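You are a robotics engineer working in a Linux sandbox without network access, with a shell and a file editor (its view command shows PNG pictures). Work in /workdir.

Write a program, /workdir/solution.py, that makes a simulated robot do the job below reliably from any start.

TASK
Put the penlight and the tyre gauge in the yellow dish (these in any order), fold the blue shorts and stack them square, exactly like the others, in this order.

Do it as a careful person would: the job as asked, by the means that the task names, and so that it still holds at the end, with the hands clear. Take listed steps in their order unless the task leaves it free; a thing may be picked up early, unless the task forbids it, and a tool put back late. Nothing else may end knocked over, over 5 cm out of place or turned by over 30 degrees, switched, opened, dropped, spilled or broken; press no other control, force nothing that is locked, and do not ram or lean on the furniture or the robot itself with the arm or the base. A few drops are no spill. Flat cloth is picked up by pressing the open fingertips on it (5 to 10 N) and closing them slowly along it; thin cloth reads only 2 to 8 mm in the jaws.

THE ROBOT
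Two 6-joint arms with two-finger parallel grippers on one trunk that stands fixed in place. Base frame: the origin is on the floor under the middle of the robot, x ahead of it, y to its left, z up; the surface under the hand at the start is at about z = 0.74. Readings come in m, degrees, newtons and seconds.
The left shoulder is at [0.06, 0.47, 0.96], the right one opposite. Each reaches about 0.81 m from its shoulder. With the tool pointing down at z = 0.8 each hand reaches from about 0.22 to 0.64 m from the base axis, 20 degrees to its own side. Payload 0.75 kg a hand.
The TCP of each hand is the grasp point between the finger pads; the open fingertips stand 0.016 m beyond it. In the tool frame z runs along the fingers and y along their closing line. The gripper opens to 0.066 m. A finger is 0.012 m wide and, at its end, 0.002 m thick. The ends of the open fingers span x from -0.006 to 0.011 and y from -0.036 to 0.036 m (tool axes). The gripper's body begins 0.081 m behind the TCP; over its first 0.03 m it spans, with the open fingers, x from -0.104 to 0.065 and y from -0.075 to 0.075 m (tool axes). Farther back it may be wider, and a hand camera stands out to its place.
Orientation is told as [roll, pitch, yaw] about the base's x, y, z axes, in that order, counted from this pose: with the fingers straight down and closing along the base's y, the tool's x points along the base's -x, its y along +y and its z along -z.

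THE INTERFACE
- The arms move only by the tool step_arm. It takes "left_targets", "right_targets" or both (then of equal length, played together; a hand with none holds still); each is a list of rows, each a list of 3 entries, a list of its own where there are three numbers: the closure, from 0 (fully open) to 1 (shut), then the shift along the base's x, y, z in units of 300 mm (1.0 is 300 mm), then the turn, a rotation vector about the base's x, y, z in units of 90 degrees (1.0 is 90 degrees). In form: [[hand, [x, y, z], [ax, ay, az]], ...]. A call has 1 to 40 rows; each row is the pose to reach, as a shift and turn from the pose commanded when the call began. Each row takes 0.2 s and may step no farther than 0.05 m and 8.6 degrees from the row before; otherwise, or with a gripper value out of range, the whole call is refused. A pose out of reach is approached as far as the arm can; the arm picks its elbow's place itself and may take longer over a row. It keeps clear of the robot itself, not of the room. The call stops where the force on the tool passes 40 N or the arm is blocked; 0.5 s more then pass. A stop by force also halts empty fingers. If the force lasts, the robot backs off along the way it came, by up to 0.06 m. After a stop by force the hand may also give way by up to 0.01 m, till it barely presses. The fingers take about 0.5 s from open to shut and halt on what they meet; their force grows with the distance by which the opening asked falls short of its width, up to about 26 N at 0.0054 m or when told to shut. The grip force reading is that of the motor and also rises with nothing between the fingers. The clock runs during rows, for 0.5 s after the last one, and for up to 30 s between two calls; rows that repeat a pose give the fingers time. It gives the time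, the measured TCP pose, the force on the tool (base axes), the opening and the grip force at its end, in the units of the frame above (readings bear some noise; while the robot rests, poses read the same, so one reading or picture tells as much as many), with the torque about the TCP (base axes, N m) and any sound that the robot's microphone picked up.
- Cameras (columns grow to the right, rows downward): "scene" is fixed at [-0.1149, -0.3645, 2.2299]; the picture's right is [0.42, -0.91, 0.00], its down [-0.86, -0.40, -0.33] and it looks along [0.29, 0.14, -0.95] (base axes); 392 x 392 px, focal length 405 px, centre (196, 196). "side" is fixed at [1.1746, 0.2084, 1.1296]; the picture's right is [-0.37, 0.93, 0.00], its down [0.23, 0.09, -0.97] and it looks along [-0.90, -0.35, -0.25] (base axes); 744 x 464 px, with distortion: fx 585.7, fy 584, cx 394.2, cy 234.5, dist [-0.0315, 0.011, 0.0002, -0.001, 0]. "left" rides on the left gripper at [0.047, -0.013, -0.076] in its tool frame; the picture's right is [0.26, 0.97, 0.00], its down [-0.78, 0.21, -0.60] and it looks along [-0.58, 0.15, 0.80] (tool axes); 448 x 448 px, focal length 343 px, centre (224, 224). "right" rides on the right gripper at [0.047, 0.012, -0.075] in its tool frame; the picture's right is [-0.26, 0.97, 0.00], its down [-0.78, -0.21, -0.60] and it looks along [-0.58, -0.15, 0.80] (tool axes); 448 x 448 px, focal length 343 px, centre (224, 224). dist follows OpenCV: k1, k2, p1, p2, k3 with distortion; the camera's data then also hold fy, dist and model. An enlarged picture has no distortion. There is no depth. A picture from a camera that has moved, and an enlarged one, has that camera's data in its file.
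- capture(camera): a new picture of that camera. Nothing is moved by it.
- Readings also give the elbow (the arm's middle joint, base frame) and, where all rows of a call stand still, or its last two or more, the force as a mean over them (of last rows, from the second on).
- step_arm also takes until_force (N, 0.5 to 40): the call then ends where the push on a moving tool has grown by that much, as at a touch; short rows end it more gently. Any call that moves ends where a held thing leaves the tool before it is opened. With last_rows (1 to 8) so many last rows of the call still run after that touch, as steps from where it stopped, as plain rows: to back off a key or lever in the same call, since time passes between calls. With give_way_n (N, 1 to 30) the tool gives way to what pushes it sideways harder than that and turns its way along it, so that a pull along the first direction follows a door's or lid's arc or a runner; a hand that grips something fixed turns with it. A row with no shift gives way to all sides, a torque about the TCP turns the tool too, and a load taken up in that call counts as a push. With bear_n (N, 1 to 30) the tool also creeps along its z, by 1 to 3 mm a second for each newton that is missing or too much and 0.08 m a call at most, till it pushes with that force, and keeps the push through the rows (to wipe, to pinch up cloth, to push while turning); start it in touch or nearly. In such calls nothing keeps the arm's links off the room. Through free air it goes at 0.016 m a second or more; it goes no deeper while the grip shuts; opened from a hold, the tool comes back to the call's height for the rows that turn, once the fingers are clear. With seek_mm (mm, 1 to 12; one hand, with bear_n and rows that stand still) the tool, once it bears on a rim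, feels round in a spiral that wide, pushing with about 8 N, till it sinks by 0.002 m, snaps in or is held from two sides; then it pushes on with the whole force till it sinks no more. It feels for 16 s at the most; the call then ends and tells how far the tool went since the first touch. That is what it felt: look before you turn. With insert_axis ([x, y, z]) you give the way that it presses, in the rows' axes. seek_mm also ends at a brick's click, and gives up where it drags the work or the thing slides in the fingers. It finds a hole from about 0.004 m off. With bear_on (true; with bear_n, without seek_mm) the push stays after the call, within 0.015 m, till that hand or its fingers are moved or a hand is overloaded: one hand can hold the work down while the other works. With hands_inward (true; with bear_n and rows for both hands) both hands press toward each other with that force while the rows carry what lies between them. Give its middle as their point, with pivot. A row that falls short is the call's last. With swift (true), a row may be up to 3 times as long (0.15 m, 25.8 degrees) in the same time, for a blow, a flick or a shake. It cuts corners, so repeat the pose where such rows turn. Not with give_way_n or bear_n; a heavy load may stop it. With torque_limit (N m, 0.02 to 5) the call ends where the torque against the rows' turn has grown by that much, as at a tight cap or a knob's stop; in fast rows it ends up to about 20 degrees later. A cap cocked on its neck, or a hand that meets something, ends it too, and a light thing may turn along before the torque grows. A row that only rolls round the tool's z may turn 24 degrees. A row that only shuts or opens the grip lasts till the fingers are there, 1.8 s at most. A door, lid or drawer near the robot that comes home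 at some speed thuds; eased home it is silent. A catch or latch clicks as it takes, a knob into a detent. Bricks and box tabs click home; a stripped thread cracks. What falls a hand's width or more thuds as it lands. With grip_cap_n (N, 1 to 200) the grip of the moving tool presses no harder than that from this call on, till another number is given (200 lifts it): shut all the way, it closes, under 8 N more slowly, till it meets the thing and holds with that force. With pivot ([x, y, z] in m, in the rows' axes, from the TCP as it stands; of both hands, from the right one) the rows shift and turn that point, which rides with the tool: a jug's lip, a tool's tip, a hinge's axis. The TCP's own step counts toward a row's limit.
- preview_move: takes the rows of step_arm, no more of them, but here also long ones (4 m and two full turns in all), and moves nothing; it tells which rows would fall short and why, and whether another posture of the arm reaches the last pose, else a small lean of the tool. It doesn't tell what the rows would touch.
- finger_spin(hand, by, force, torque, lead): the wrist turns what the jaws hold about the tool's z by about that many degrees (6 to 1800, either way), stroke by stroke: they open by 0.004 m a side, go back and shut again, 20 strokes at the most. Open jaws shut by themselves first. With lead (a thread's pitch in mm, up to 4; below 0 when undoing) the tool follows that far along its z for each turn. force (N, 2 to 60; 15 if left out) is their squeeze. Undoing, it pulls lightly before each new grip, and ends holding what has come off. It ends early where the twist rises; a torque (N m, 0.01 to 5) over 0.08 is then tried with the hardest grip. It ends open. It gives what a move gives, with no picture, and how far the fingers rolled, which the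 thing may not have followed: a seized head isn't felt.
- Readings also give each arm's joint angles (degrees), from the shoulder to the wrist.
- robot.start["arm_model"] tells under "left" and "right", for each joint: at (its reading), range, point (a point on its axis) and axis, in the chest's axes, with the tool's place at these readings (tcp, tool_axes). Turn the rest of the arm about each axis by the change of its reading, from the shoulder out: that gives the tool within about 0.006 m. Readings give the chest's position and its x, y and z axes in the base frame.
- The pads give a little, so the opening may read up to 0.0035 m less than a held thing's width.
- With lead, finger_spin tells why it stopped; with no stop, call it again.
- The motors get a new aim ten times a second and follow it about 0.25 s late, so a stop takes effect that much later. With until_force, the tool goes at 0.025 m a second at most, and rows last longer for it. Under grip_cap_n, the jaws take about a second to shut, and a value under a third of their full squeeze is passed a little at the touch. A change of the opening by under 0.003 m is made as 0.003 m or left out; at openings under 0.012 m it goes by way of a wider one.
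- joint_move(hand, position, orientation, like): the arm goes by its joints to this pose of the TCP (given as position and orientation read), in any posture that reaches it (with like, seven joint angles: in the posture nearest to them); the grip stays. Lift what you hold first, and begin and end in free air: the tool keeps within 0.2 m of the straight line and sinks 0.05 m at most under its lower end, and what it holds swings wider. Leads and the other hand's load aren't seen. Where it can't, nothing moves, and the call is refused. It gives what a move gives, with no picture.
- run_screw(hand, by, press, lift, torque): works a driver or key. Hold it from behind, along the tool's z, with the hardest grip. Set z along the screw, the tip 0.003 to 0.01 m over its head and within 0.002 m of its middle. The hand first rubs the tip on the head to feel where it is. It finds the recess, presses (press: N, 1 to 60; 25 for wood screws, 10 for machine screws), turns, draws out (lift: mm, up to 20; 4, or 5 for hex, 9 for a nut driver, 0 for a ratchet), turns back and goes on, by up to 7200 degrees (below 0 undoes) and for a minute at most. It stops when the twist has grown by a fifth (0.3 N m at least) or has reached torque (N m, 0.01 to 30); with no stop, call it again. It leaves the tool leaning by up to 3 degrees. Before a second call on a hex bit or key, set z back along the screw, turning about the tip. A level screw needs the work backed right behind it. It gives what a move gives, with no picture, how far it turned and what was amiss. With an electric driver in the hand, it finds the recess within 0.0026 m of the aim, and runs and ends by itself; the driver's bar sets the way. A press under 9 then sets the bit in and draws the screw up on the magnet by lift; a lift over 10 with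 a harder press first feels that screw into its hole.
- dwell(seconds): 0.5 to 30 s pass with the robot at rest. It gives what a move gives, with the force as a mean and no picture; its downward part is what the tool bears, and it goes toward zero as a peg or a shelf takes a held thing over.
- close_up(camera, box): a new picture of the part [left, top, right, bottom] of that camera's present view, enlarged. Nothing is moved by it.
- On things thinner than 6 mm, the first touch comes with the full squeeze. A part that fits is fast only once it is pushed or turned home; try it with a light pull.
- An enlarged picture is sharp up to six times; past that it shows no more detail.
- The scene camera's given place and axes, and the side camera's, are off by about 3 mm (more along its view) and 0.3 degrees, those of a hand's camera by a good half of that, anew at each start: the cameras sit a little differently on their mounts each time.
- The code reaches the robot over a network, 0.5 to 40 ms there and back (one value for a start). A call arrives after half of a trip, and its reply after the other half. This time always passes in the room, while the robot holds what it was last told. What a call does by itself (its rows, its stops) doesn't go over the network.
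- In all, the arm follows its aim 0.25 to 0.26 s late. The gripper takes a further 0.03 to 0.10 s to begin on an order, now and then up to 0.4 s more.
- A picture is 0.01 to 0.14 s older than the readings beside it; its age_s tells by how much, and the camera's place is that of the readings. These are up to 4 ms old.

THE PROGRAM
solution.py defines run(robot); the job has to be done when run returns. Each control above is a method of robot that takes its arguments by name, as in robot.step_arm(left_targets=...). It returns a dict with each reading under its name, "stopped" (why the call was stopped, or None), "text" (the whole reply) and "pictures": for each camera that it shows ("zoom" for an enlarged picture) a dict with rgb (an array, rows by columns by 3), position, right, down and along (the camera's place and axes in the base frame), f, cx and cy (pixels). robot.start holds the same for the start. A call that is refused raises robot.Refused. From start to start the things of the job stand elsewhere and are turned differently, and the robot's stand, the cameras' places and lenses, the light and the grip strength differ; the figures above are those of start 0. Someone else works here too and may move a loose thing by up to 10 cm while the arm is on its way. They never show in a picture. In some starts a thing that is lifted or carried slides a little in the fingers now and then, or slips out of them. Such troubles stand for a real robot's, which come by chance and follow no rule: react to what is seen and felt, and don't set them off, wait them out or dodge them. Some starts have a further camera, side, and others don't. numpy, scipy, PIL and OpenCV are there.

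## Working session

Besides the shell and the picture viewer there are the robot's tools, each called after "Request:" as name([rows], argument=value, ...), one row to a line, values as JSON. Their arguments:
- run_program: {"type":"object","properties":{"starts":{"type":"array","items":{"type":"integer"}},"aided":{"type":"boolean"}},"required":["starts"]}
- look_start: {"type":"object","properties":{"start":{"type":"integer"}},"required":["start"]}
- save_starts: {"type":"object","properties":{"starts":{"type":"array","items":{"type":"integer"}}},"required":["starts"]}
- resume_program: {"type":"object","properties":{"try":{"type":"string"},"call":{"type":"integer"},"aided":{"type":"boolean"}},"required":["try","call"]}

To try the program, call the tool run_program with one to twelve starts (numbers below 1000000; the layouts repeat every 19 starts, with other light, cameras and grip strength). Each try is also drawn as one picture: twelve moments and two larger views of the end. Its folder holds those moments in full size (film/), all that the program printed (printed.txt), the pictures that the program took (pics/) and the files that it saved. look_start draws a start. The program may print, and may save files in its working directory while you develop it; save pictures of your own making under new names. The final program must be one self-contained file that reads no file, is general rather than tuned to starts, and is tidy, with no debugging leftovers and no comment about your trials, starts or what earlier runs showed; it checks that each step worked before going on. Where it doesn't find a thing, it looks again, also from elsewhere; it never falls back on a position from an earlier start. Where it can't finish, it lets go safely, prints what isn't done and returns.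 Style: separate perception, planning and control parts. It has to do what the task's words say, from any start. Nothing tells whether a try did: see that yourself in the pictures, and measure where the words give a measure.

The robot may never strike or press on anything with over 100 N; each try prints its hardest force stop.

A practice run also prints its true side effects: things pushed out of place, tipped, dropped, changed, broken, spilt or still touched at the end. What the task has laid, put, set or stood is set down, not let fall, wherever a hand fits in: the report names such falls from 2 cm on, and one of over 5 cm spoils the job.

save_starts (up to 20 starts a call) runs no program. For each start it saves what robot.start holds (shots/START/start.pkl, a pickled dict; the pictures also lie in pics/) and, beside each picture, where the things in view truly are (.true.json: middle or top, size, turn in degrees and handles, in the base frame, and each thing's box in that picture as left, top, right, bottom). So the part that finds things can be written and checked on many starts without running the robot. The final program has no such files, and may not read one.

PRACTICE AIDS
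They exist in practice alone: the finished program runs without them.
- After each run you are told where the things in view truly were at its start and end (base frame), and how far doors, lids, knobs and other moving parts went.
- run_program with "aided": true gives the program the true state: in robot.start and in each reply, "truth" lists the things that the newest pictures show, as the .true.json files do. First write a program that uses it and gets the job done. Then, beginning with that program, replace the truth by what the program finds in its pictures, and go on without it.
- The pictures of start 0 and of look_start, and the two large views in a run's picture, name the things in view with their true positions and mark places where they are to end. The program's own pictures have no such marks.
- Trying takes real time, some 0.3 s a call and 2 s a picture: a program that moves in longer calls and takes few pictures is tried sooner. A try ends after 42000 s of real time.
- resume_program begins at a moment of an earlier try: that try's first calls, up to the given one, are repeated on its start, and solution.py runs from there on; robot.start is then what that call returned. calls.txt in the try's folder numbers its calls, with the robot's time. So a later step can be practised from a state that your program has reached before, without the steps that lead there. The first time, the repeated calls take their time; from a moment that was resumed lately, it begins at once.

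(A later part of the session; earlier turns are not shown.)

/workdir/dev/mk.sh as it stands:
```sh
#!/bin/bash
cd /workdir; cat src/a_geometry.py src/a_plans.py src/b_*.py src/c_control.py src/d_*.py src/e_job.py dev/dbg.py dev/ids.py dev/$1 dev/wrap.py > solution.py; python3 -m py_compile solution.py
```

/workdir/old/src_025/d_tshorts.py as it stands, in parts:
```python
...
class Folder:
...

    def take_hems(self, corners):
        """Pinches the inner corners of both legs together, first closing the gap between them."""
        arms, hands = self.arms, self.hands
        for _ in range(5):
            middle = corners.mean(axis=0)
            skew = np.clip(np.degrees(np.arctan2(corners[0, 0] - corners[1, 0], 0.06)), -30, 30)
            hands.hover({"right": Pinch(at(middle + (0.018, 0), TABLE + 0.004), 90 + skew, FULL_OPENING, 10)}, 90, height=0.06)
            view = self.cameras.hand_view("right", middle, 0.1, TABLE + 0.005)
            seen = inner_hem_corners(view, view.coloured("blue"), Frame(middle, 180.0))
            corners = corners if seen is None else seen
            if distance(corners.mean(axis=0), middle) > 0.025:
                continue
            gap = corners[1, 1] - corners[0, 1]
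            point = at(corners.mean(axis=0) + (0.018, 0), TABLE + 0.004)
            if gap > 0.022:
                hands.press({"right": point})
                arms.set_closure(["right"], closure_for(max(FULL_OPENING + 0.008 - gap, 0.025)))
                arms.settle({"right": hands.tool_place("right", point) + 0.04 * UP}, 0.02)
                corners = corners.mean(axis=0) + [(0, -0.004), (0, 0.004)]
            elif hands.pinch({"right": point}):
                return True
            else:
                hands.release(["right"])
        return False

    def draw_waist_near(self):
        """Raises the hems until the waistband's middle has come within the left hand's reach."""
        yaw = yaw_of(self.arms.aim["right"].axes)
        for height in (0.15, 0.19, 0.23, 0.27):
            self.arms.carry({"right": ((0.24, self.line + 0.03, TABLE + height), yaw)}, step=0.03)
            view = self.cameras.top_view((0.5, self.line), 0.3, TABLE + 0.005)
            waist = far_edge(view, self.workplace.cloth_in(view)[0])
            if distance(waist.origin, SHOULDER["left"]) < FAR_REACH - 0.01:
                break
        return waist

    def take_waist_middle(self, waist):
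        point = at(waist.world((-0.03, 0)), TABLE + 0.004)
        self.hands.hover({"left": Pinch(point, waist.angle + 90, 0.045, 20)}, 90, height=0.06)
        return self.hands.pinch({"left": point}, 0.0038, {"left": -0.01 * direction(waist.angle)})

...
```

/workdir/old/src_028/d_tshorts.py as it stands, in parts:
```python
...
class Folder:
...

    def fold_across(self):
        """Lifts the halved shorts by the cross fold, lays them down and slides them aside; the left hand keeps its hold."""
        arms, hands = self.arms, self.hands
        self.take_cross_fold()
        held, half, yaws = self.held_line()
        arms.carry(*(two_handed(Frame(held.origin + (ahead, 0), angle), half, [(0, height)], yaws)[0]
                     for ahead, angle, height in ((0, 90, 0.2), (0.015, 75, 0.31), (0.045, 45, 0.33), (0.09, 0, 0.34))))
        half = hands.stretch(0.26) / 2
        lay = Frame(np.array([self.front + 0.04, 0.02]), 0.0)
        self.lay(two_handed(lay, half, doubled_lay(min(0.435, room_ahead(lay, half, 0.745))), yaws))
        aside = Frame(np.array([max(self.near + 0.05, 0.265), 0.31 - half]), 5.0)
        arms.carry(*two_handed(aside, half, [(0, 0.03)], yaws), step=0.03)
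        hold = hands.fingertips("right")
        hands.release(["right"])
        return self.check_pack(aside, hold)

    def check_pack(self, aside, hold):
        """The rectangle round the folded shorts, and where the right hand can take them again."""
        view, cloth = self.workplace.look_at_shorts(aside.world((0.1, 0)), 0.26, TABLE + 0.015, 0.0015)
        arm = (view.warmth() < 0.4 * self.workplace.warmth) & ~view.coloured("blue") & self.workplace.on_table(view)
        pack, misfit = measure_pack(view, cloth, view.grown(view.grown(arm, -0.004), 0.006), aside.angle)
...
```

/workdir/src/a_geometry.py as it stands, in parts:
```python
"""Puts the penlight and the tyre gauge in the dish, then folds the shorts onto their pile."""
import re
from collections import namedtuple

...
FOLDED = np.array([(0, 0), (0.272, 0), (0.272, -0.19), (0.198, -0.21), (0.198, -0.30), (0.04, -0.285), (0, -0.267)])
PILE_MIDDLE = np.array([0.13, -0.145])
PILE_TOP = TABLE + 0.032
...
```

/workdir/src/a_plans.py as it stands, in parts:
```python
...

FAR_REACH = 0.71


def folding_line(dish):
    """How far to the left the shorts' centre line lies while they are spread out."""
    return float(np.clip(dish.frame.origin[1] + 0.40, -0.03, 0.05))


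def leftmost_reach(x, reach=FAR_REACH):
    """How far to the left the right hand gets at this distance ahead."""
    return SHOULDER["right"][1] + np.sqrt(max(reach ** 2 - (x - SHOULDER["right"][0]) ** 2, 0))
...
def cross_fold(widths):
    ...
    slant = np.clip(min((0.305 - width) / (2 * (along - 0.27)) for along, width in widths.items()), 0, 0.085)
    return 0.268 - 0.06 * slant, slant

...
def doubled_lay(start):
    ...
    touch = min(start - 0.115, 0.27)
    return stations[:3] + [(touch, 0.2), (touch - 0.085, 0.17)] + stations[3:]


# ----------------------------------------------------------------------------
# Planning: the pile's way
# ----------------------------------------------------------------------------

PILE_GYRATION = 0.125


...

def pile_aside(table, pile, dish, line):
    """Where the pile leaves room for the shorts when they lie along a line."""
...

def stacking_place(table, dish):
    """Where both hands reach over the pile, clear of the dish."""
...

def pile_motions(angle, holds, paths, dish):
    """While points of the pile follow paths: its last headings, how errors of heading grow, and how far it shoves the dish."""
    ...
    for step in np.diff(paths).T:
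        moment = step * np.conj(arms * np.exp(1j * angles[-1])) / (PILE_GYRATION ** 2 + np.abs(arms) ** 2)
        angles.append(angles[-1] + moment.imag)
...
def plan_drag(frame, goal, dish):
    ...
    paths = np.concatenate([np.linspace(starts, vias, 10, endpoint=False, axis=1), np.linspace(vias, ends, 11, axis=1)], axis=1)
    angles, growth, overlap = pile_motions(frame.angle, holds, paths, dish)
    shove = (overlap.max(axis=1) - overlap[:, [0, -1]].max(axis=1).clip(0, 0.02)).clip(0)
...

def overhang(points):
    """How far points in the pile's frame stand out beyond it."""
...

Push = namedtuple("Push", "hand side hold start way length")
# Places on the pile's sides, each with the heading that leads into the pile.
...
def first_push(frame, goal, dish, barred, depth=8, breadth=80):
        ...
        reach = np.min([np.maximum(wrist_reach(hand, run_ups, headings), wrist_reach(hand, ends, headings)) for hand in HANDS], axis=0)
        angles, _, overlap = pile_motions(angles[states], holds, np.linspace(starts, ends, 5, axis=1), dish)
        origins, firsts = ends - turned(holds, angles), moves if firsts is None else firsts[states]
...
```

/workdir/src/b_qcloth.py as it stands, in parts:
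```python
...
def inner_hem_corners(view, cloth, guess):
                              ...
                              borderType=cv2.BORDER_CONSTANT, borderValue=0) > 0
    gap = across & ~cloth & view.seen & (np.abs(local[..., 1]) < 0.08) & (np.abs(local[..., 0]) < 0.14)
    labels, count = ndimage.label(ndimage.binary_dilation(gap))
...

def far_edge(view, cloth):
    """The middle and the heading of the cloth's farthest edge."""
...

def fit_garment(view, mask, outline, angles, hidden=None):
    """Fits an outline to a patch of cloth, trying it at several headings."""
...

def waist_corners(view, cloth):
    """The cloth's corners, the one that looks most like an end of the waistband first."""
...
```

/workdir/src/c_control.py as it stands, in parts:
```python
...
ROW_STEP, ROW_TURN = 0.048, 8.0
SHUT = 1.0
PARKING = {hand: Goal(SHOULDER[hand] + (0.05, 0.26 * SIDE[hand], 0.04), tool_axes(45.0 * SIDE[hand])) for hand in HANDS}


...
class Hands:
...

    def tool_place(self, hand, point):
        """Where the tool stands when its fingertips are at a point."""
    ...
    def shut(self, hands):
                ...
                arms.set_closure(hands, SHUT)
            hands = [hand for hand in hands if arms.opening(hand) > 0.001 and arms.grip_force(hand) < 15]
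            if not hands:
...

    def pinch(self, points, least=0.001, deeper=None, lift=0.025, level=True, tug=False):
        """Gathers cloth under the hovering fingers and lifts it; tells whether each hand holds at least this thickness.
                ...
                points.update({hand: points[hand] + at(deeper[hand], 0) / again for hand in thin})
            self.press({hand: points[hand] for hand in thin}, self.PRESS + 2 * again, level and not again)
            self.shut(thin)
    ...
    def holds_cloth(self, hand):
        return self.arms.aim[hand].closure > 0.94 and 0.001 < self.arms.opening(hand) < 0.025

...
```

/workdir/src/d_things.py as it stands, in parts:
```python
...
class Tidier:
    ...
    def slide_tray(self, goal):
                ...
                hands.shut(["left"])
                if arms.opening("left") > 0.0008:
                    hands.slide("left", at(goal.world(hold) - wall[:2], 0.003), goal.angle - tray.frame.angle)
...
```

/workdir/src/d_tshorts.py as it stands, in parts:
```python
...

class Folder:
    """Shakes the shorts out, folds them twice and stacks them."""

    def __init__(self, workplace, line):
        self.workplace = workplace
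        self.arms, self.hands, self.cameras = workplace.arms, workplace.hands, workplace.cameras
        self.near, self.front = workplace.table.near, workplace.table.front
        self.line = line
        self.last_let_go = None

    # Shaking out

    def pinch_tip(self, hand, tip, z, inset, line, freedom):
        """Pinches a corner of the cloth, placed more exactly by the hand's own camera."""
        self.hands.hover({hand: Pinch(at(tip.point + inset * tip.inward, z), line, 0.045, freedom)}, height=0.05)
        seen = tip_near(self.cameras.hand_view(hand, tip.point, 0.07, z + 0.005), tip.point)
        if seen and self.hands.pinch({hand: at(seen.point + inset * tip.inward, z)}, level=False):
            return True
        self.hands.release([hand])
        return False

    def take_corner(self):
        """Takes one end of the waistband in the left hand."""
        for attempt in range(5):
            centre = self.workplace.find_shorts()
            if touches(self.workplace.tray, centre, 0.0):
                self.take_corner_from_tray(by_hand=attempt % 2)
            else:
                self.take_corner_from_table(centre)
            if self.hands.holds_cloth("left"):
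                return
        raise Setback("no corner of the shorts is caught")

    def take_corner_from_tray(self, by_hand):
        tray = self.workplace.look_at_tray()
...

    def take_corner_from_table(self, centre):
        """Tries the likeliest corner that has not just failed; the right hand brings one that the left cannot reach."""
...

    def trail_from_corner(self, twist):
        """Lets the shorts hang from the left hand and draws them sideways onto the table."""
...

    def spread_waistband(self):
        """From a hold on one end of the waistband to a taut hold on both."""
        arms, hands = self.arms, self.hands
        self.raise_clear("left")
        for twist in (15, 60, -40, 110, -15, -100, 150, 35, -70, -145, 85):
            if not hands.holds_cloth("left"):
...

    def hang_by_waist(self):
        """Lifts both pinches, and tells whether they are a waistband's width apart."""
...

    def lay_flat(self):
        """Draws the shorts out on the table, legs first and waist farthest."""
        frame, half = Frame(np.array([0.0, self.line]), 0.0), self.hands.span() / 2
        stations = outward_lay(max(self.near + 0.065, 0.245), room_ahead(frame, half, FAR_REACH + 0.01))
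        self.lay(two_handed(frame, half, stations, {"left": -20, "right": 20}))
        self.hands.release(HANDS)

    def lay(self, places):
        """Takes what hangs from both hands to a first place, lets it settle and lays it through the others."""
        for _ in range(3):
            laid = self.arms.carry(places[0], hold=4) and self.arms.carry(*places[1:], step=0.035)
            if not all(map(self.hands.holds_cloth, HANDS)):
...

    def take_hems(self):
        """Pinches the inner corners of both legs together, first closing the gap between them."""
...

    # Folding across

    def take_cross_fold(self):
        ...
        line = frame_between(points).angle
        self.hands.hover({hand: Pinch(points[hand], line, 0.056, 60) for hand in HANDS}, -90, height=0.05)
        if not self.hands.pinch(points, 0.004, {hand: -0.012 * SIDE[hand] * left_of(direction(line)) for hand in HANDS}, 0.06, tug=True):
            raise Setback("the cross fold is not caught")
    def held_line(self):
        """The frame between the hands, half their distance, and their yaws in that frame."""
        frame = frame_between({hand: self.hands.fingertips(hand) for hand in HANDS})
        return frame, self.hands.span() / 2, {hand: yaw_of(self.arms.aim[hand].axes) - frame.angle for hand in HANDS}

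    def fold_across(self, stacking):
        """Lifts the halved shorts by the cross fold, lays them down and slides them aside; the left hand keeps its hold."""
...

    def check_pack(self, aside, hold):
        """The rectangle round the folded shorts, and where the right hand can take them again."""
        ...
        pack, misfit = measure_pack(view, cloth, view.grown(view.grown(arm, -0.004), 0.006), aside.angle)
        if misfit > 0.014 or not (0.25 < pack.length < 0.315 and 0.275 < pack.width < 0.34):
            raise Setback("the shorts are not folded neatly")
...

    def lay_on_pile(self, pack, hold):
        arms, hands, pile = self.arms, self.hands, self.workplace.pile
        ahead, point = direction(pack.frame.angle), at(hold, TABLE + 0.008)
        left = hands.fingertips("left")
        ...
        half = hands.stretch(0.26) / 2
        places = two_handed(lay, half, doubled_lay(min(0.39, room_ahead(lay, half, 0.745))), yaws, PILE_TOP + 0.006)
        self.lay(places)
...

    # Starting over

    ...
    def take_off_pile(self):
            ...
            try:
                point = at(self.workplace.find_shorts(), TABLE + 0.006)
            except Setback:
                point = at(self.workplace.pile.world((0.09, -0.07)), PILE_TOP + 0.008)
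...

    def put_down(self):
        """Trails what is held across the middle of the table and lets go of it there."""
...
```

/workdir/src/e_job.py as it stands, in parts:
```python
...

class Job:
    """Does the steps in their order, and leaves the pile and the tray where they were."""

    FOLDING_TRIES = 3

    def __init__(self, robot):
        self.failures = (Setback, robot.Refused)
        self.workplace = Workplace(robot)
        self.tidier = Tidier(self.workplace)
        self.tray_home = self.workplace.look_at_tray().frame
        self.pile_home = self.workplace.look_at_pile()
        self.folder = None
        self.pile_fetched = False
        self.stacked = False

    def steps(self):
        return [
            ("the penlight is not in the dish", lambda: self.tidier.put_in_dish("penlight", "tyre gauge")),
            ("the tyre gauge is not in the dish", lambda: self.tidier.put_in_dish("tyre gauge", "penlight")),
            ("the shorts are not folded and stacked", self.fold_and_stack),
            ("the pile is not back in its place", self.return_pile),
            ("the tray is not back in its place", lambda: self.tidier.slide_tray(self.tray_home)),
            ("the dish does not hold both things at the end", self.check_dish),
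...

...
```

View /workdir/view/a.png

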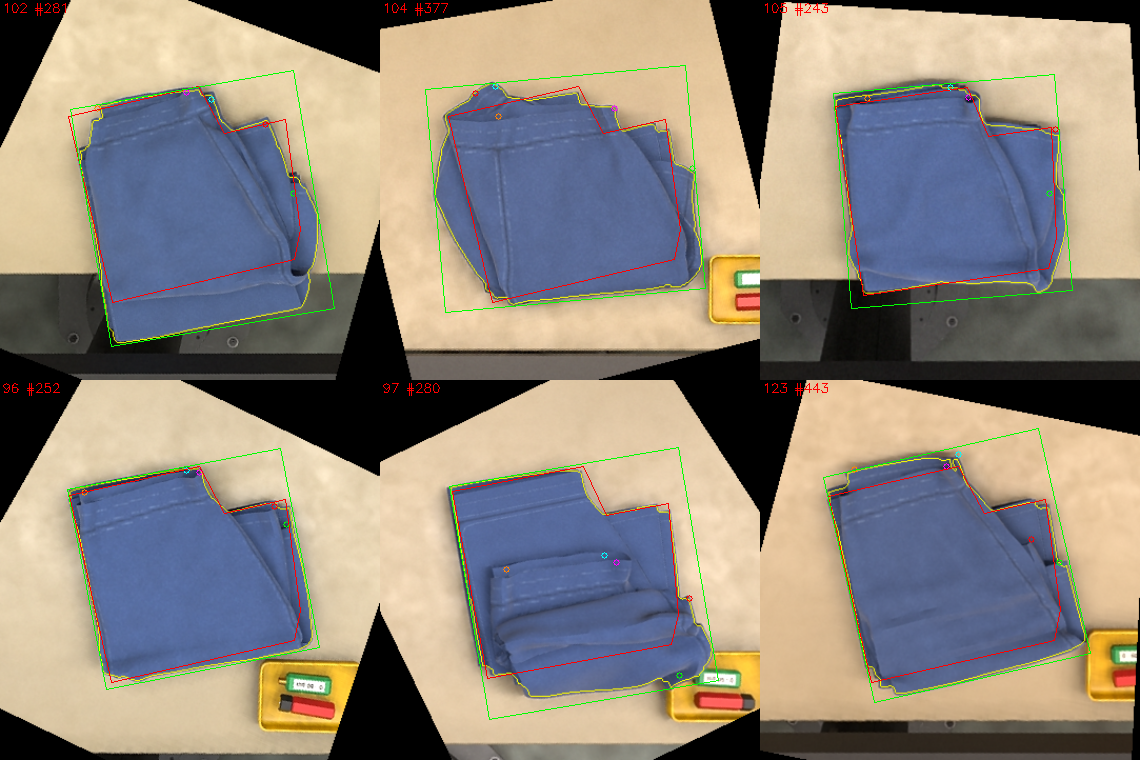

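```bash
cd /workdir; cp -r src dev/src_031; cat > /tmp/e.py <<'EOF'
exec(open('/workdir/dev/ed.py').read())
# geometry / plans
sub('a_geometry.py','import re\n','import itertools\nimport re\n')
between('a_plans.py','FAR_REACH = 0.71','def leftmost_reach','''FAR_REACH = 0.71
# How far to the left the shorts' centre line lies while they are spread out.
FOLDING_LINE = 0.075


def reaching_hand(point):
    return next((hand for hand in HANDS if distance(point, SHOULDER[hand]) < FAR_REACH), None)


''')
sub('a_plans.py','return 0.268 - 0.06 * slant, slant','return 0.262 - 0.06 * slant, slant')
sub('a_plans.py','''    return stations[:3] + [(touch, 0.2), (touch - 0.085, 0.17)] + stations[3:]
''','''    return stations[:3] + [(touch, 0.2), (touch - 0.085, 0.17)] + stations[3:]


# A doubled lay so short that little slides over the pile's far edge.
PILE_LAY = [(0.34, 0.33), (0.33, 0.265), (0.25, 0.245), (0.225, 0.195), (0.16, 0.168), (0.04, 0.06), (0.0, 0.03)]
''')
between('a_plans.py','def pile_aside','def stacking_place','''def pile_aside(table, pile, dish):
    """Where the pile leaves room for the shorts while they are spread out."""
    if pile.world(FOLDED)[:, 1].max() < FOLDING_LINE - 0.31:
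        return pile
    behind_dish = dish.frame.origin[0] + dish.width / 2 + 0.035
    return Frame(np.array([max(pile.origin[0], behind_dish), max(FOLDING_LINE - 0.34, table.right + 0.30)]), 0.0)


''')
between('a_plans.py','def overhang(points)','Push = namedtuple','')
# perception
between('b_qcloth.py','def far_edge','def fit_garment','''def waistband_evidence(view, tip):
    """How clearly a row of stitches and, behind it, a dark seam run along an edge that starts at this corner."""
    cloth, shade = view.coloured("blue"), np.log(view.rgb[..., :2].sum(axis=-1) + 10)
    grid, best = np.stack(np.meshgrid(np.arange(0.01, 0.046, 0.002), np.arange(-0.008, 0.06, 0.001)), -1), 0.0
    for side, turn in itertools.product((1, -1), range(0, 100, 4)):
        points = Frame(tip.point, heading(tip.inward) - side * turn).world(grid * (1, side))
        inside = view.sample(cloth, points).mean(axis=1) > 0.5
        edge = np.argmax(inside)
        if 0 < edge < 17 and inside[edge:].all():
            profile = ndimage.gaussian_filter1d(view.sample(shade, points).mean(axis=1), 0.8)[edge:]
            light = profile - np.maximum(np.roll(profile, 4), np.roll(profile, -4))
            dark = np.minimum(np.roll(profile, 6), np.roll(profile, -6)) - profile
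            best = max(best, *(min(dark[seam] / 3, light[seam - 25:seam - 17].max(), light[seam - 8:seam - 3].max() + 0.005)
                               for seam in range(28, 44)))
    return best


''')
between('b_qcloth.py','def waist_corners',None,'''def measure_stack(view):
    """The rectangle round the pile and all that lies on it."""
    cloth = view.grown(largest_patch(view.grown(view.coloured("blue"), -0.004)), 0.004)
    return view.box(view.top_face(cloth, PILE_TOP - TABLE - 0.01))
''')
sub('b_qcloth.py','(np.abs(local[..., 1]) < 0.08) & (np.abs(local[..., 0]) < 0.14)','(np.abs(local) < (0.14, 0.1)).all(axis=-1)')
# control
sub('c_control.py','SHUT = 1.0\n','SHUT = 1.0\nEMPTY = 0.0006\n')
sub('c_control.py','if arms.opening(hand) > 0.001 and','if arms.opening(hand) > EMPTY and')
sub('c_control.py','def pinch(self, points, least=0.001, deeper=None, lift=0.025, level=True, tug=False):','def pinch(self, points, least=EMPTY, deeper=None, lift=0.025, force=PRESS, level=True, tug=False):')
sub('c_control.py','self.PRESS + 2 * again, level and not again)','force + again, level and not again)')
sub('c_control.py','and 0.001 < self.arms.opening(hand) < 0.025','and EMPTY < self.arms.opening(hand) < 0.025')
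sub('d_things.py','arms.opening("left") > 0.0008','arms.opening("left") > EMPTY')
# the shorts
between('d_tshorts.py','class Folder:','    def pinch_tip','''class Folder:
    """Shakes the shorts out, folds them twice and stacks them."""

    TWISTS = (15, 60, -40, 110, -15, -100, 150, 35, -70, -145, 85)
    CLEAR_EVIDENCE = 0.012

    def __init__(self, workplace):
        self.workplace = workplace
        self.arms, self.hands, self.cameras = workplace.arms, workplace.hands, workplace.cameras
        self.near, self.front = workplace.table.near, workplace.table.front
        self.twists = itertools.cycle(self.TWISTS)
        # Where a corner was last left, and what is known for or against its being an end of the waistband.
        self.last_corner, self.last_evidence = np.zeros(2), 0.0

    # Shaking out

    def take_waistband(self):
        """From wherever the shorts lie to a taut hold on both ends of the waistband."""
        for attempt in range(6):
            centre = self.workplace.find_shorts()
            if touches(self.workplace.tray, centre, 0.0):
                self.take_corner_from_tray(by_hand=attempt % 2)
                trails = len(self.TWISTS)
            else:
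                trails = 5 if self.take_corner_from_table(centre) else 2
            if self.hands.holds_cloth("left") and self.spread_waistband(trails):
                return
            self.put_down()
        raise Setback("the waistband is not found")

''')
between('d_tshorts.py','    def take_corner(self)','    def take_corner_from_tray','')
between('d_tshorts.py','    def take_corner_from_table','    def trail_from_corner','''    def corner_evidence(self, tip):
        known = self.last_evidence if distance(tip.point, self.last_corner) < 0.06 else 0.0
        return known + waistband_evidence(self.cameras.top_view(tip.point, 0.09, TABLE + 0.008, 0.001), tip)

    def take_corner_from_table(self, centre):
        """Takes the likeliest end of the waistband, and tells whether it clearly is one.

        The right hand brings a corner that the left cannot reach.
        """
        view, cloth = self.workplace.look_at_shorts(centre, 0.4, cell=0.0015)
        tips = [(tip, self.corner_evidence(tip)) for tip in cloth_tips(view, cloth, view.seen)
                if reaching_hand(tip.point) and tip.point[0] > self.front - 0.01]
        tip, evidence = max(tips, key=lambda entry: entry[1] + 0.02 * entry[0].sharpness, default=(None, -1.0))
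        if evidence < 0:
            self.take_anywhere(min(view.points[view.grown(cloth, -0.02)], key=lambda point: distance(point, (0.42, 0.1))), TABLE)
            self.put_down()
            return False
        hand = reaching_hand(tip.point)
        self.last_corner, self.last_evidence = tip.point, -1.0
        if self.pinch_tip(hand, tip, TABLE + 0.004, 0.017, heading(tip.inward) - 35, 40) and hand == "right":
            self.put_down(evidence)
        return evidence > self.CLEAR_EVIDENCE

    def take_anywhere(self, point, ground):
        hand, point = reaching_hand(point) or "right", at(point, ground + 0.007)
        self.hands.hover({hand: Pinch(point, 0.0, 0.045, 90)}, height=0.08)
        if not self.hands.pinch({hand: point}, level=False):
            raise Setback("the shorts are not caught")

''')
between('d_tshorts.py','    def spread_waistband','    def hang_by_waist','''    def spread_waistband(self, trails):
        """Trails the shorts from the left hand till the right has the waistband's other end, and tells whether it has."""
        arms, hands = self.arms, self.hands
        self.raise_clear("left")
        for twist in itertools.islice(self.twists, trails):
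            if not hands.holds_cloth("left"):
                break
            self.trail_from_corner(twist)
            tip = self.second_corner()
            if tip and self.pinch_tip("right", tip, TABLE + 0.004, 0.017, heading(tip.inward) - 35, 40):
                if self.hang_by_waist():
                    return True
                arms.set_closure(["right"], closure_for(0.045))
            arms.park(["right"])
        return False

''')
between('d_tshorts.py','    def lay_flat','    def lay(self','''    def lay_flat(self):
        """Draws the shorts out on the table, legs first and waist farthest; gives the frame between the waistband's ends."""
        frame, half = Frame(np.array([0.0, FOLDING_LINE]), 0.0), self.hands.span() / 2
        stations = outward_lay(max(self.near + 0.065, 0.245), room_ahead(frame, half, FAR_REACH + 0.01))
        self.lay(two_handed(frame, half, stations, {"left": -20, "right": 20}))
        ends = self.hands.holds()
        self.hands.release(HANDS)
        self.last_corner, self.last_evidence = ends["left"], 2 * self.CLEAR_EVIDENCE
        return frame_between(ends)

''')
sub('c_control.py','''    def tool_place(self, hand, point):''','''    def holds(self):
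        return {hand: self.fingertips(hand) for hand in HANDS}

    def tool_place(self, hand, point):''')
between('d_tshorts.py','    def take_hems','    # Folding across','''    def take_hems(self, corners):
        """Pinches the inner corners of both legs together, first closing the gap between them."""
        hands, trusted = self.hands, 0.06
        for attempt in range(7):
            middle = corners.mean(axis=0)
            skew = np.clip(np.degrees(np.arctan2(corners[0, 0] - corners[1, 0], 0.06)), -30, 30)
            hands.hover({"right": Pinch(at(middle + (0.018, 0), TABLE + 0.004), 90 + skew, FULL_OPENING, 10)}, 90, height=0.06)
            view = self.cameras.hand_view("right", middle, 0.11, TABLE + 0.005)
            seen = inner_hem_corners(view, view.coloured("blue"), Frame(middle, 180.0))
            if seen is not None and distance(seen.mean(axis=0), middle) < trusted:
                corners = seen
            if distance(corners.mean(axis=0), middle) > 0.025:
                continue
            (x, y), gap, trusted = corners.mean(axis=0), corners[1, 1] - corners[0, 1], 0.022
            point = at((max(x + 0.018, self.near + 0.02), y), TABLE + 0.004)
            if gap > (0.022 if attempt < 2 or attempt % 2 else 0.045):
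                corners = self.close_gap(corners, point)
            elif hands.pinch({"right": point}, 0.003, lift=0.04):
                return
            else:
                hands.put_back({"right": point}, {"right": closure_for(0.05)})
        raise Setback("the legs' ends are not caught")

    def close_gap(self, corners, point):
        """Draws the legs' ends together, or one of them if the fingers do not span the gap; tells where they should be now."""
        arms, hands = self.arms, self.hands
        gap = corners[1, 1] - corners[0, 1]
        one_sided = gap > 0.05
        point = point - (0, one_sided * (gap - 0.042) / 2, 0)
        opening = max(FULL_OPENING + 0.008 - gap, 0.025)
        hands.press({"right": point}, level=True)
        arms.set_closure(["right"], closure_for(opening))
        arms.settle({"right": hands.tool_place("right", point) + 0.04 * UP}, 0.02)
        return corners + np.outer((1, one_sided - 1), (0, (FULL_OPENING - opening) / 2))

    def take_centre_line(self, waist):
        """Pinches the flat shorts between the legs' ends and in the waistband's middle."""
        view, cloth = self.workplace.look_at_shorts((self.front + 0.2, FOLDING_LINE), z=TABLE + 0.005)
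        corners = inner_hem_corners(view, cloth, Frame(np.array([self.front + 0.05, FOLDING_LINE]), 180.0))
        if corners is None:
            raise Setback("the shorts do not lie flat")
        ahead = direction(waist.angle)
        point = at(edge_point(view, cloth, waist, (-0.08, 0), 0, 0.12) - 0.03 * ahead, TABLE + 0.004)
        self.take_hems(corners)
        self.hands.hover({"left": Pinch(point, waist.angle + 90, 0.045, 20)}, 90, height=0.06)
        if not self.hands.pinch({"left": point}, 0.0038, {"left": -0.01 * ahead}):
            raise Setback("the waistband's middle is not caught")

    def halve(self, waist):
        """Lifts the flat shorts by their centre line and lays them down doubled, across the table."""
        arms, hands = self.arms, self.hands
        self.take_centre_line(waist)
        yaws = {hand: wrapped(yaw_of(arms.aim[hand].axes) + 90) for hand in HANDS}
        lay = Frame(np.array([max(self.near + 0.035, 0.275), 0.0]), 0.0)
        arms.carry(*(two_handed(Frame(np.array([x, FOLDING_LINE - 0.02]), angle), half, [(0, height)], yaws)[0]
                     for x, angle, half, height in ((0.43, -70, 0.16, 0.27), (0.45, -35, 0.18, 0.33), (0.5, 0, 0.19, 0.37))))
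        half = hands.stretch(0.45) / 2
        self.last_evidence = 0.0
        self.lay(two_handed(lay, half, inward_lay(0.285, min(0.455, room_ahead(lay, half, 0.745))), yaws))
        hands.release(HANDS)

''')
sub('d_tshorts.py','''Pinch(points[hand], line, 0.056, 60) for hand in HANDS}, -90, height=0.05)
        if not self.hands.pinch(points, 0.004, {hand: -0.012 * SIDE[hand] * left_of(direction(line)) for hand in HANDS}, 0.06, tug=True):''',
'''Pinch(points[hand], line, FULL_OPENING, 60) for hand in HANDS}, -90, height=0.05)
        deeper = {hand: -0.012 * SIDE[hand] * left_of(direction(line)) for hand in HANDS}
        if not self.hands.pinch(points, 0.004, deeper, lift=0.06, force=18.0, tug=True):''')
sub('d_tshorts.py','frame_between({hand: self.hands.fingertips(hand) for hand in HANDS})','frame_between(self.hands.holds())')
between('d_tshorts.py','    def fold_across','    def check_pack','''    def fold_across(self):
        """Lifts the halved shorts by the cross fold and lays them down doubled, without letting go."""
        self.take_cross_fold()
        held, half, yaws = self.held_line()
        self.arms.carry(*(two_handed(Frame(held.origin + (ahead, 0), angle), half, [(0, height)], yaws)[0]
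                          for ahead, angle, height in ((0, 90, 0.2), (0.015, 75, 0.31), (0.045, 45, 0.33), (0.09, 0, 0.34))))
        half = self.hands.stretch(0.26) / 2
        lay = Frame(np.array([self.front + 0.04, 0.02]), 0.0)
        self.lay(two_handed(lay, half, doubled_lay(min(0.435, room_ahead(lay, half, 0.745))), yaws))

    def set_aside(self, stacking, ground):
        """Slides the folded shorts to the left, where the left hand keeps its hold, and checks them."""
        _, half, yaws = self.held_line()
        aside = waiting_place(self.workplace.table, stacking, half)
        self.arms.carry(*two_handed(aside, half, [(0, ground - TABLE + 0.03), (0, 0.03)], yaws), step=0.03)
        hold = self.hands.fingertips("right")
        self.hands.release(["right"])
        return self.check_pack(aside, hold)

''')
sub('d_tshorts.py','misfit > 0.014 or not (0.25 < pack.length < 0.315 and 0.275 < pack.width < 0.34)','misfit > 0.012 or not (0.25 < pack.length < 0.305 and 0.275 < pack.width < 0.335)')
sub('d_tshorts.py','''    def lay_on_pile(self, pack, hold):
''','''    def lay_on_pile(self, pack, hold):
        """Lifts the folded shorts by their fold and lays them on the pile; tells where they were let go."""
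''')
between('d_tshorts.py','        places = two_handed(lay, half, doubled_lay(min(0.39','    # Starting over','''        room = room_ahead(lay, half, 0.745)
        places = two_handed(lay, half, [(min(ahead, room), height) for ahead, height in PILE_LAY], yaws, PILE_TOP + 0.006)
        self.lay(places)
        arms.settle({hand: place[0] for hand, place in places[-1].items()}, 0.005)
        holds = hands.holds()
        hands.release(HANDS)
        return holds

    def lies_square(self):
        """Whether the pile has grown no longer or wider than the shorts may be off its edges."""
        self.arms.park()
        stack = measure_stack(self.cameras.top_view(self.workplace.pile.world(PILE_MIDDLE), 0.27, PILE_TOP + 0.006, 0.0015))
        return stack.length < STACK.width + 0.014 and stack.width < STACK.length + 0.024

    def take_back(self, holds):
        """Takes the stacked shorts again by the places where they were let go."""
        line = frame_between(holds).angle
        points = {hand: at(hold[:2] - 0.008 * direction(line), PILE_TOP + 0.008) for hand, hold in holds.items()}
        self.hands.hover({hand: Pinch(points[hand], line, 0.056, 35) for hand in HANDS}, height=0.05)
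        if not self.hands.pinch(points, 0.0042, {hand: 0.005 * direction(line) for hand in HANDS}):
            raise Setback("the stacked shorts are not caught")

''')
between('d_tshorts.py','            try:\n                point = at(self.workplace.find_shorts()','        self.raise_clear("left")\n        self.arms.carry(*(reaching','''            try:
                self.take_anywhere(self.workplace.find_shorts(), TABLE)
            except Setback:
                self.take_anywhere(self.workplace.pile.world((0.09, -0.07)), PILE_TOP)
''')
between('d_tshorts.py','    def put_down',None,'''    def put_down(self, evidence=-1.0):
        """Trails what is held across the middle of the table, lets go of it there and notes what corner it was."""
        hand = self.gather()
        if hand:
            x = max(0.37, self.near + 0.11)
            reach = leftmost_reach(x, 0.65)
            start, end = (-reach, 0.33) if hand == "left" else (-0.1, reach + 0.03)
            self.raise_clear(hand)
            self.arms.carry(reaching(hand, (x, start, TABLE + 0.62), 80), hold=3)
            self.arms.carry(reaching(hand, (x, start + 0.04, TABLE + 0.46), 50), reaching(hand, (x, end, TABLE + 0.05), 0))
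            self.last_corner, self.last_evidence = self.hands.fingertips(hand), evidence
            self.hands.release([hand])
''')
EOF
python3 /tmp/e.py; sed -n '/# Starting over/,$p' src/d_tshorts.py
```

```text
    # Starting over

    def gather(self):
        """Leaves the cloth in one hand at most, and tells which."""
        arms, hands = self.arms, self.hands
        holding = [hand for hand in HANDS if hands.holds_cloth(hand)]
        for hand in HANDS:
            if hand not in holding[:1] and not arms.is_parked(hand):
                hands.release([hand])
        arms.park()
        return holding[0] if holding else None

    def take_off_pile(self):
        """Moves the shorts from the pile's top, or from near it, to the left, and keeps hold of them."""
        if self.gather() == "right":
            self.put_down()
        if not self.hands.holds_cloth("left"):
            try:
                self.take_anywhere(self.workplace.find_shorts(), TABLE)
            except Setback:
                self.take_anywhere(self.workplace.pile.world((0.09, -0.07)), PILE_TOP)
        self.raise_clear("left")
        self.arms.carry(*(reaching("left", (self.front + 0.13, y, TABLE + height), lean)
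                          for y, height, lean in ((0.22, 0.6, 60), (0.3, 0.05, 0))))

    def put_down(self, evidence=-1.0):
        """Trails what is held across the middle of the table, lets go of it there and notes what corner it was."""
        hand = self.gather()
        if hand:
            x = max(0.37, self.near + 0.11)
            reach = leftmost_reach(x, 0.65)
            start, end = (-reach, 0.33) if hand == "left" else (-0.1, reach + 0.03)
            self.raise_clear(hand)
            self.arms.carry(reaching(hand, (x, start, TABLE + 0.62), 80), hold=3)
            self.arms.carry(reaching(hand, (x, start + 0.04, TABLE + 0.46), 50), reaching(hand, (x, end, TABLE + 0.05), 0))
            self.last_corner, self.last_evidence = self.hands.fingertips(hand), evidence
            self.hands.release([hand])
```

```bash
cd /workdir; cat > /tmp/e.py <<'EOF'
exec(open('/workdir/dev/ed.py').read())
sub('d_tshorts.py','''    def take_anywhere(self, point, ground):
        hand, point = reaching_hand(point) or "right", at(point, ground + 0.007)
''','''    def take_anywhere(self, hand, point, ground):
        point = at(point, ground + 0.007)
''')
sub('d_tshorts.py','''            self.take_anywhere(min(view.points[view.grown(cloth, -0.02)], key=lambda point: distance(point, (0.42, 0.1))), TABLE)
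''','''            point = min(view.points[view.grown(cloth, -0.02)], key=lambda point: distance(point, (0.42, 0.1)))
            self.take_anywhere(reaching_hand(point) or "right", point, TABLE)
''')
sub('d_tshorts.py','self.take_anywhere(self.workplace.find_shorts(), TABLE)','self.take_anywhere("left", self.workplace.find_shorts(), TABLE)')
sub('d_tshorts.py','self.take_anywhere(self.workplace.pile.world','self.take_anywhere("left", self.workplace.pile.world')
sub('d_tshorts.py','ends["left"], 2 * self.CLEAR_EVIDENCE','ends["left"], self.CLEAR_EVIDENCE')
between('e_job.py','class Job:','    def check_dish','''class Job:
    """Does the steps in their order, and leaves the pile and the tray where they were."""

    FOLDING_TRIES = 8
    PATIENCE = 1500.0

    def __init__(self, robot):
        self.workplace = Workplace(robot)
        self.tidier = Tidier(self.workplace)
        self.folder = Folder(self.workplace)
        self.tray_home = self.workplace.look_at_tray().frame
        self.pile_home = self.workplace.look_at_pile()
        self.pile_fetched = False
        self.stacked = False

    def steps(self):
        return [
            ("the penlight is not in the dish", lambda: self.tidier.put_in_dish("penlight", "tyre gauge")),
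            ("the tyre gauge is not in the dish", lambda: self.tidier.put_in_dish("tyre gauge", "penlight")),
            ("the shorts are not folded and stacked", self.fold_and_stack),
            ("the pile is not back in its place", self.return_pile),
            ("the tray is not back in its place", self.return_tray),
            ("the dish does not hold both things at the end", self.check_dish),
        ]

    def attempt(self, step):
        """Does a step, and gives the reason if it fails."""
        try:
            step()
        except (Setback, self.workplace.arms.robot.Refused) as failure:
            return str(failure)
        except (ValueError, IndexError):
            return "a picture does not show what it should"
        return None

    def fold_and_stack(self):
        workplace = self.workplace
        self.tidier.slide_tray(tray_aside(workplace.table, workplace.look_at_tray()))
        dish = workplace.look_for("dish")
        aside, stacking = pile_aside(workplace.table, workplace.look_at_pile(), dish), stacking_place(workplace.table, dish)
        self.tidier.slide_pile(aside, 0.03)
        for tries_left in reversed(range(self.FOLDING_TRIES)):
            reason = self.attempt(self.fold) or self.attempt(lambda: self.stack(stacking))
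            if reason is None:
                return
            last = not tries_left or workplace.arms.readings["clock"] > self.PATIENCE
            if not (last and self.stacked):
                self.start_over(aside)
            if last:
                raise Setback(reason)

    def fold(self):
        self.folder.take_waistband()
        self.folder.halve(self.folder.lay_flat())
        self.folder.fold_across()

    def stack(self, stacking):
        """Brings the pile to where both hands reach over it, and lays the folded shorts on it till they lie square."""
        folder, holds = self.folder, None
        for _ in range(3):
            if self.stacked:
                folder.take_back(holds)
            pack, hold = folder.set_aside(stacking, PILE_TOP if self.stacked else TABLE)
            self.stacked, self.pile_fetched = False, True
            self.workplace.look_at_pile()
            self.tidier.slide_pile(stacking, 0.02)
            holds = folder.lay_on_pile(pack, hold)
            self.stacked = True
            if folder.lies_square():
                return
        raise Setback("the shorts do not lie square on the pile")

    def start_over(self, aside):
        """Leaves the shorts loose in the middle of the table, with the pile out of their way."""
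        if self.pile_fetched:
            self.folder.take_off_pile()
            self.stacked = False
            self.workplace.look_at_pile()
            self.tidier.slide_pile(aside, 0.03)
            self.pile_fetched = False
        self.folder.put_down()

    def return_pile(self):
        self.workplace.look_at_pile()
        if self.stacked:
            self.tidier.push_stack(self.pile_home)
        else:
            self.tidier.slide_pile(self.pile_home, 0.025)

    def return_tray(self):
        if not self.stacked and not touches(self.workplace.tray, self.workplace.find_shorts(), 0.0):
            raise Setback("the shorts lie in its way")
        self.tidier.slide_tray(self.tray_home)

''')
sub('e_job.py','if arms.opening(hand) > 0.001:','if arms.opening(hand) > EMPTY:')
EOF
python3 /tmp/e.py; cat dev/fake.py | head -60; grep -h "look_at_pile\|= pile" runs/031_start123/log.txt | head
```

```text
# kinematic stand-in for the robot: checks that solution.py's rows are legal and reachable
import sys,copy,json,os
sys.path.insert(0,'/workdir/dev'); from util import load,truth,pic
os.makedirs('/tmp/fk',exist_ok=True); os.chdir('/tmp/fk')
exec(open('/workdir/solution.py').read())
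class Fake:
    class Refused(Exception): pass
    def __init__(s,i):
        s.start=load(i); s.T=list({**truth(i,'side'),**truth(i)}.values()); s.start['truth']=s.T; s.r=dict(s.start); s.t=0
        s.c={h:(np.array(s.r[h+'_position']),Rotation.from_euler('xyz',s.r[h+'_orientation'],degrees=True).as_matrix()@DOWN) for h in HANDS}
    def step_arm(s,**k):
        c0=dict(s.c); n=len(k.get('left_targets') or k['right_targets']); assert n<=40; worst={}
        for i in range(n):
            for h in HANDS:
                if h+'_targets' not in k: continue
                g,d,w=k[h+'_targets'][i]; p=c0[h][0]+0.3*np.array(d); R=Rotation.from_rotvec(np.array(w)*np.pi/2).as_matrix()@c0[h][1]
                assert np.linalg.norm(p-s.c[h][0])<0.0501 and angle_between(R,s.c[h][1])<8.6
                s.c[h]=(p,R); worst[h]=min(worst.get(h,99),float(posture(h,p,R).slack))
                s.r[h+'_opening']=max(0.005,0.066*(1-g)); s.r[h+'_grip_force']=25.; s.r[h+'_position']=p; s.r[h+'_orientation']=Rotation.from_matrix(R@DOWN).as_euler('xyz',degrees=True); s.r[h+'_contact_force']=[0,-10*SIDE[h],12]
            worst['gap']=min(worst.get('gap',99),1000*float(clearance(s.c['left'][0],s.c['left'][1][None],s.c['right'][0],s.c['right'][1][None])[0,0]))
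        s.t+=0.2*n+0.5; bad={a:round(b) for a,b in worst.items() if b<0}
        return {**s.r,'clock':s.t,'stopped':None,'text':f'BAD {bad}' if bad else 'clock'}
    def capture(s,camera): return {'pictures':s.start['pictures'],'truth':s.T}
    def close_up(s,**k): return {'pictures':{'zoom':s.start['pictures']['scene']},'truth':s.T}
    def put(s,A,B,C,D,N):
        t=next(t for t in s.T if t['name']=='blue shorts'); t['own_corners']=[list(x) for x in (A,B,C,D)]; t['neck']=list(N)
    def parked(s):
        for h in HANDS: s.c[h]=(np.array([0.24,0.45*SIDE[h],1.0]),tool_axes(0.)); s.r[h+'_position']=s.c[h][0]; s.r[h+'_orientation']=[0,0,0]; s.start[h+'_position']=s.c[h][0]
        return s
   = pile F([ 0.423 -0.131] -20.0)
   = pile F([ 0.424 -0.131] -20.1)
#118 [131.1 rt198] park<look_at_pile | r [ 0.111 -0.732  1.01 ] e[ 1 -2 10] F[ 1 -3  1] o0.0067 g0 y-45 t2
   = pile F([ 0.414 -0.336] 0.7)
#401 [554.1 rt4940] park<look_at_pile | r [ 0.113 -0.731  0.997] e[ 3 -1 -3] F[ 1 -3  1] o0.0072 g0 y-45 t2
   = pile F([ 0.345 -0.143] -0.4)
#409 [569.5 rt5130] park<look_at_pile | r [ 0.113 -0.73   1.002] e[3 0 2] F[ 1 -2  0] o0.0072 g0 y-45 t2
   = pile F([ 0.257 -0.021] 7.2)
#417 [583.2 rt5261] park<look_at_pile | r [ 0.113 -0.733  1.006] e[ 3 -3  6] F[ 0 -3 -1] o0.0072 g0 y-45 t2
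   = pile F([ 0.251 -0.029] 13.0)
```

```bash
cd /workdir; cat > /tmp/e.py <<'EOF'
exec(open('/workdir/dev/ed.py').read())
sub('d_tshorts.py','def set_aside(self, stacking, ground):','def set_aside(self, stacking):')
sub('d_tshorts.py','[(0, ground - TABLE + 0.03), (0, 0.03)]','[(0, self.arms.aim["right"].position[2] - TABLE), (0, 0.03)]')
sub('e_job.py','''            pack, hold = folder.set_aside(stacking, PILE_TOP if self.stacked else TABLE)
            self.stacked, self.pile_fetched = False, True
''','''                self.stacked = False
            pack, hold = folder.set_aside(stacking)
            self.pile_fetched = True
''')
sub('a_plans.py','PILE_GYRATION = 0.125\n','# The pile slides like a body of this radius of gyration when it is pressed on top, and when it is pushed by a side.\nDRAG_GYRATION, PUSH_GYRATION = 0.13, 0.11\n')
sub('a_plans.py','def pile_motions(angle, holds, paths, dish):','def pile_motions(angle, holds, paths, dish, gyration):')
sub('a_plans.py','(PILE_GYRATION ** 2 +','(gyration ** 2 +')
sub('a_plans.py','pile_motions(frame.angle, holds, paths, dish)','pile_motions(frame.angle, holds, paths, dish, DRAG_GYRATION)')
sub('a_plans.py','np.linspace(starts, ends, 5, axis=1), dish)','np.linspace(starts, ends, 5, axis=1), dish, PUSH_GYRATION)')
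sub('a_geometry.py','PILE_MIDDLE = np.array([0.13, -0.145])','PILE_MIDDLE = np.array([0.14, -0.142])')
EOF
python3 /tmp/e.py; nproc; time OMP_NUM_THREADS=1 python3 dev/t_push.py 4
```

```text
2
0 n [5, 10, 6, 4] gap [6, 30, 5, 13] ang [0, -2, 0, 1] dish [0, 0, 0, 0]  r>15 r>15 r>15 r>15 r>6 r<10 r>4 r>6 r<2 r>2
1 n [3, 7, 3, 5] gap [4, 11, 4, 3] ang [2, 0, 0, 1] dish [0, 0, 0, 0]  l>10 r>15 r<6 l>4 r>1 r>6 r<4
2 n [7, 6, 6, 7] gap [5, 4, 11, 13] ang [0, -1, 0, -2] dish [0, 0, 0, 0]  r^10 l>10 r>10 r>15 r<4 r>4 r<2
3 n [7, 6, 7, 3] gap [4, 2, 3, 1] ang [0, 0, 0, -2] dish [0, 0, 0, 0]  r>15 r>15 r>15 r>6 r<6 r<2 r>2
4 n [6, 7, 5, 7] gap [6, 10, 13, 16] ang [2, 0, -1, 9] dish [0, 0, 0, 0]  r^10 r>15 r>15 r>6 r>10 r<2 r>2
5 n [5, 2, 3, 2] gap [5, 10, 2, 5] ang [1, 0, 0, -1] dish [0, 0, 0, 0]  l>15 r>4
6 n [6, 8, 6, 6] gap [4, 2, 6, 8] ang [0, 1, 0, -1] dish [0, 0, 0, 0]  l>15 r>15 r>15 r>4 r<1 r>1
7 n [6, 13, 4, 8] gap [4, 4, 4, 3] ang [0, -1, 1, 0] dish [0, 0, 0, 0]  r>15 r>15 r>15 r>10 r<6 r>6 r>6 r<6 r<6 r>6 r<4 r>1 r>1
8 n [6, 8, 6, 4] gap [14, 2, 14, 0] ang [0, 0, 18, 3] dish [2, 0, 0, 0]  r^10 l>6 r>10 r>15 r^6 r<2
9 n [6, 3, 13, 5] gap [10, 9, 6, 2] ang [8, 2, 4, 5] dish [0, 0, 0, 2]  r<4 l>15 r>15 r<6 r>6 r>4
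10 n [7, 5, 15, 8] gap [3, 3, 3, 2] ang [6, -3, 0, -1] dish [0, 0, 0, 0]  r>15 r>15 r>15 r>10 r>6 r>1 r<10
11 n [6, 5, 8, 7] gap [3, 1, 2, 7] ang [1, 1, 3, 2] dish [0, 0, 0, 0]  r>15 r>15 r>15 r>10 r<6 r>2 r<1
12 n [5, 4, 4, 5] gap [3, 5, 4, 3] ang [-2, 0, 0, 1] dish [0, 0, 0, 0]  l>6 r^6 r>15 r>10
13 n [6, 6, 4, 5] gap [13, 2, 4, 9] ang [4, 2, 29, 14] dish [0, 0, 0, 0]  r^6 l>6 r>15 r^6 r^1 r^2
14 n [6, 4, 8, 10] gap [3, 7, 2, 4] ang [-1, 1, 0, 0] dish [0, 0, 0, 0]  r>15 r>15 r>10 r>4
15 n [4, 10, 4, 5] gap [10, 3, 10, 8] ang [-2, 0, 0, 5] dish [0, 0, 0, 0]  r^10 r>15 r>15 r>6
16 n [5, 8, 4, 5] gap [5, 3, 5, 9] ang [-1, 0, 0, 0] dish [0, 0, 0, 0]  l>15 r>15 r>15 r>6 r>2
17 n [6, 5, 6, 5] gap [4, 3, 4, 6] ang [1, -3, 0, 0] dish [0, 0, 0, 0]  r>15 r>15 r>15 r>6 r>2
18 n [10, 8, 7, 6] gap [0, 6, 12, 7] ang [0, -1, 0, 0] dish [0, 0, 0, 0]  r>15 r>15 r>15 r^15 r<4 r>10 r<6
mean n 6.1 bad 1 of 76 t 0.88
real	2m11.838s
user	3m46.458s
sys	0m21.144s
```

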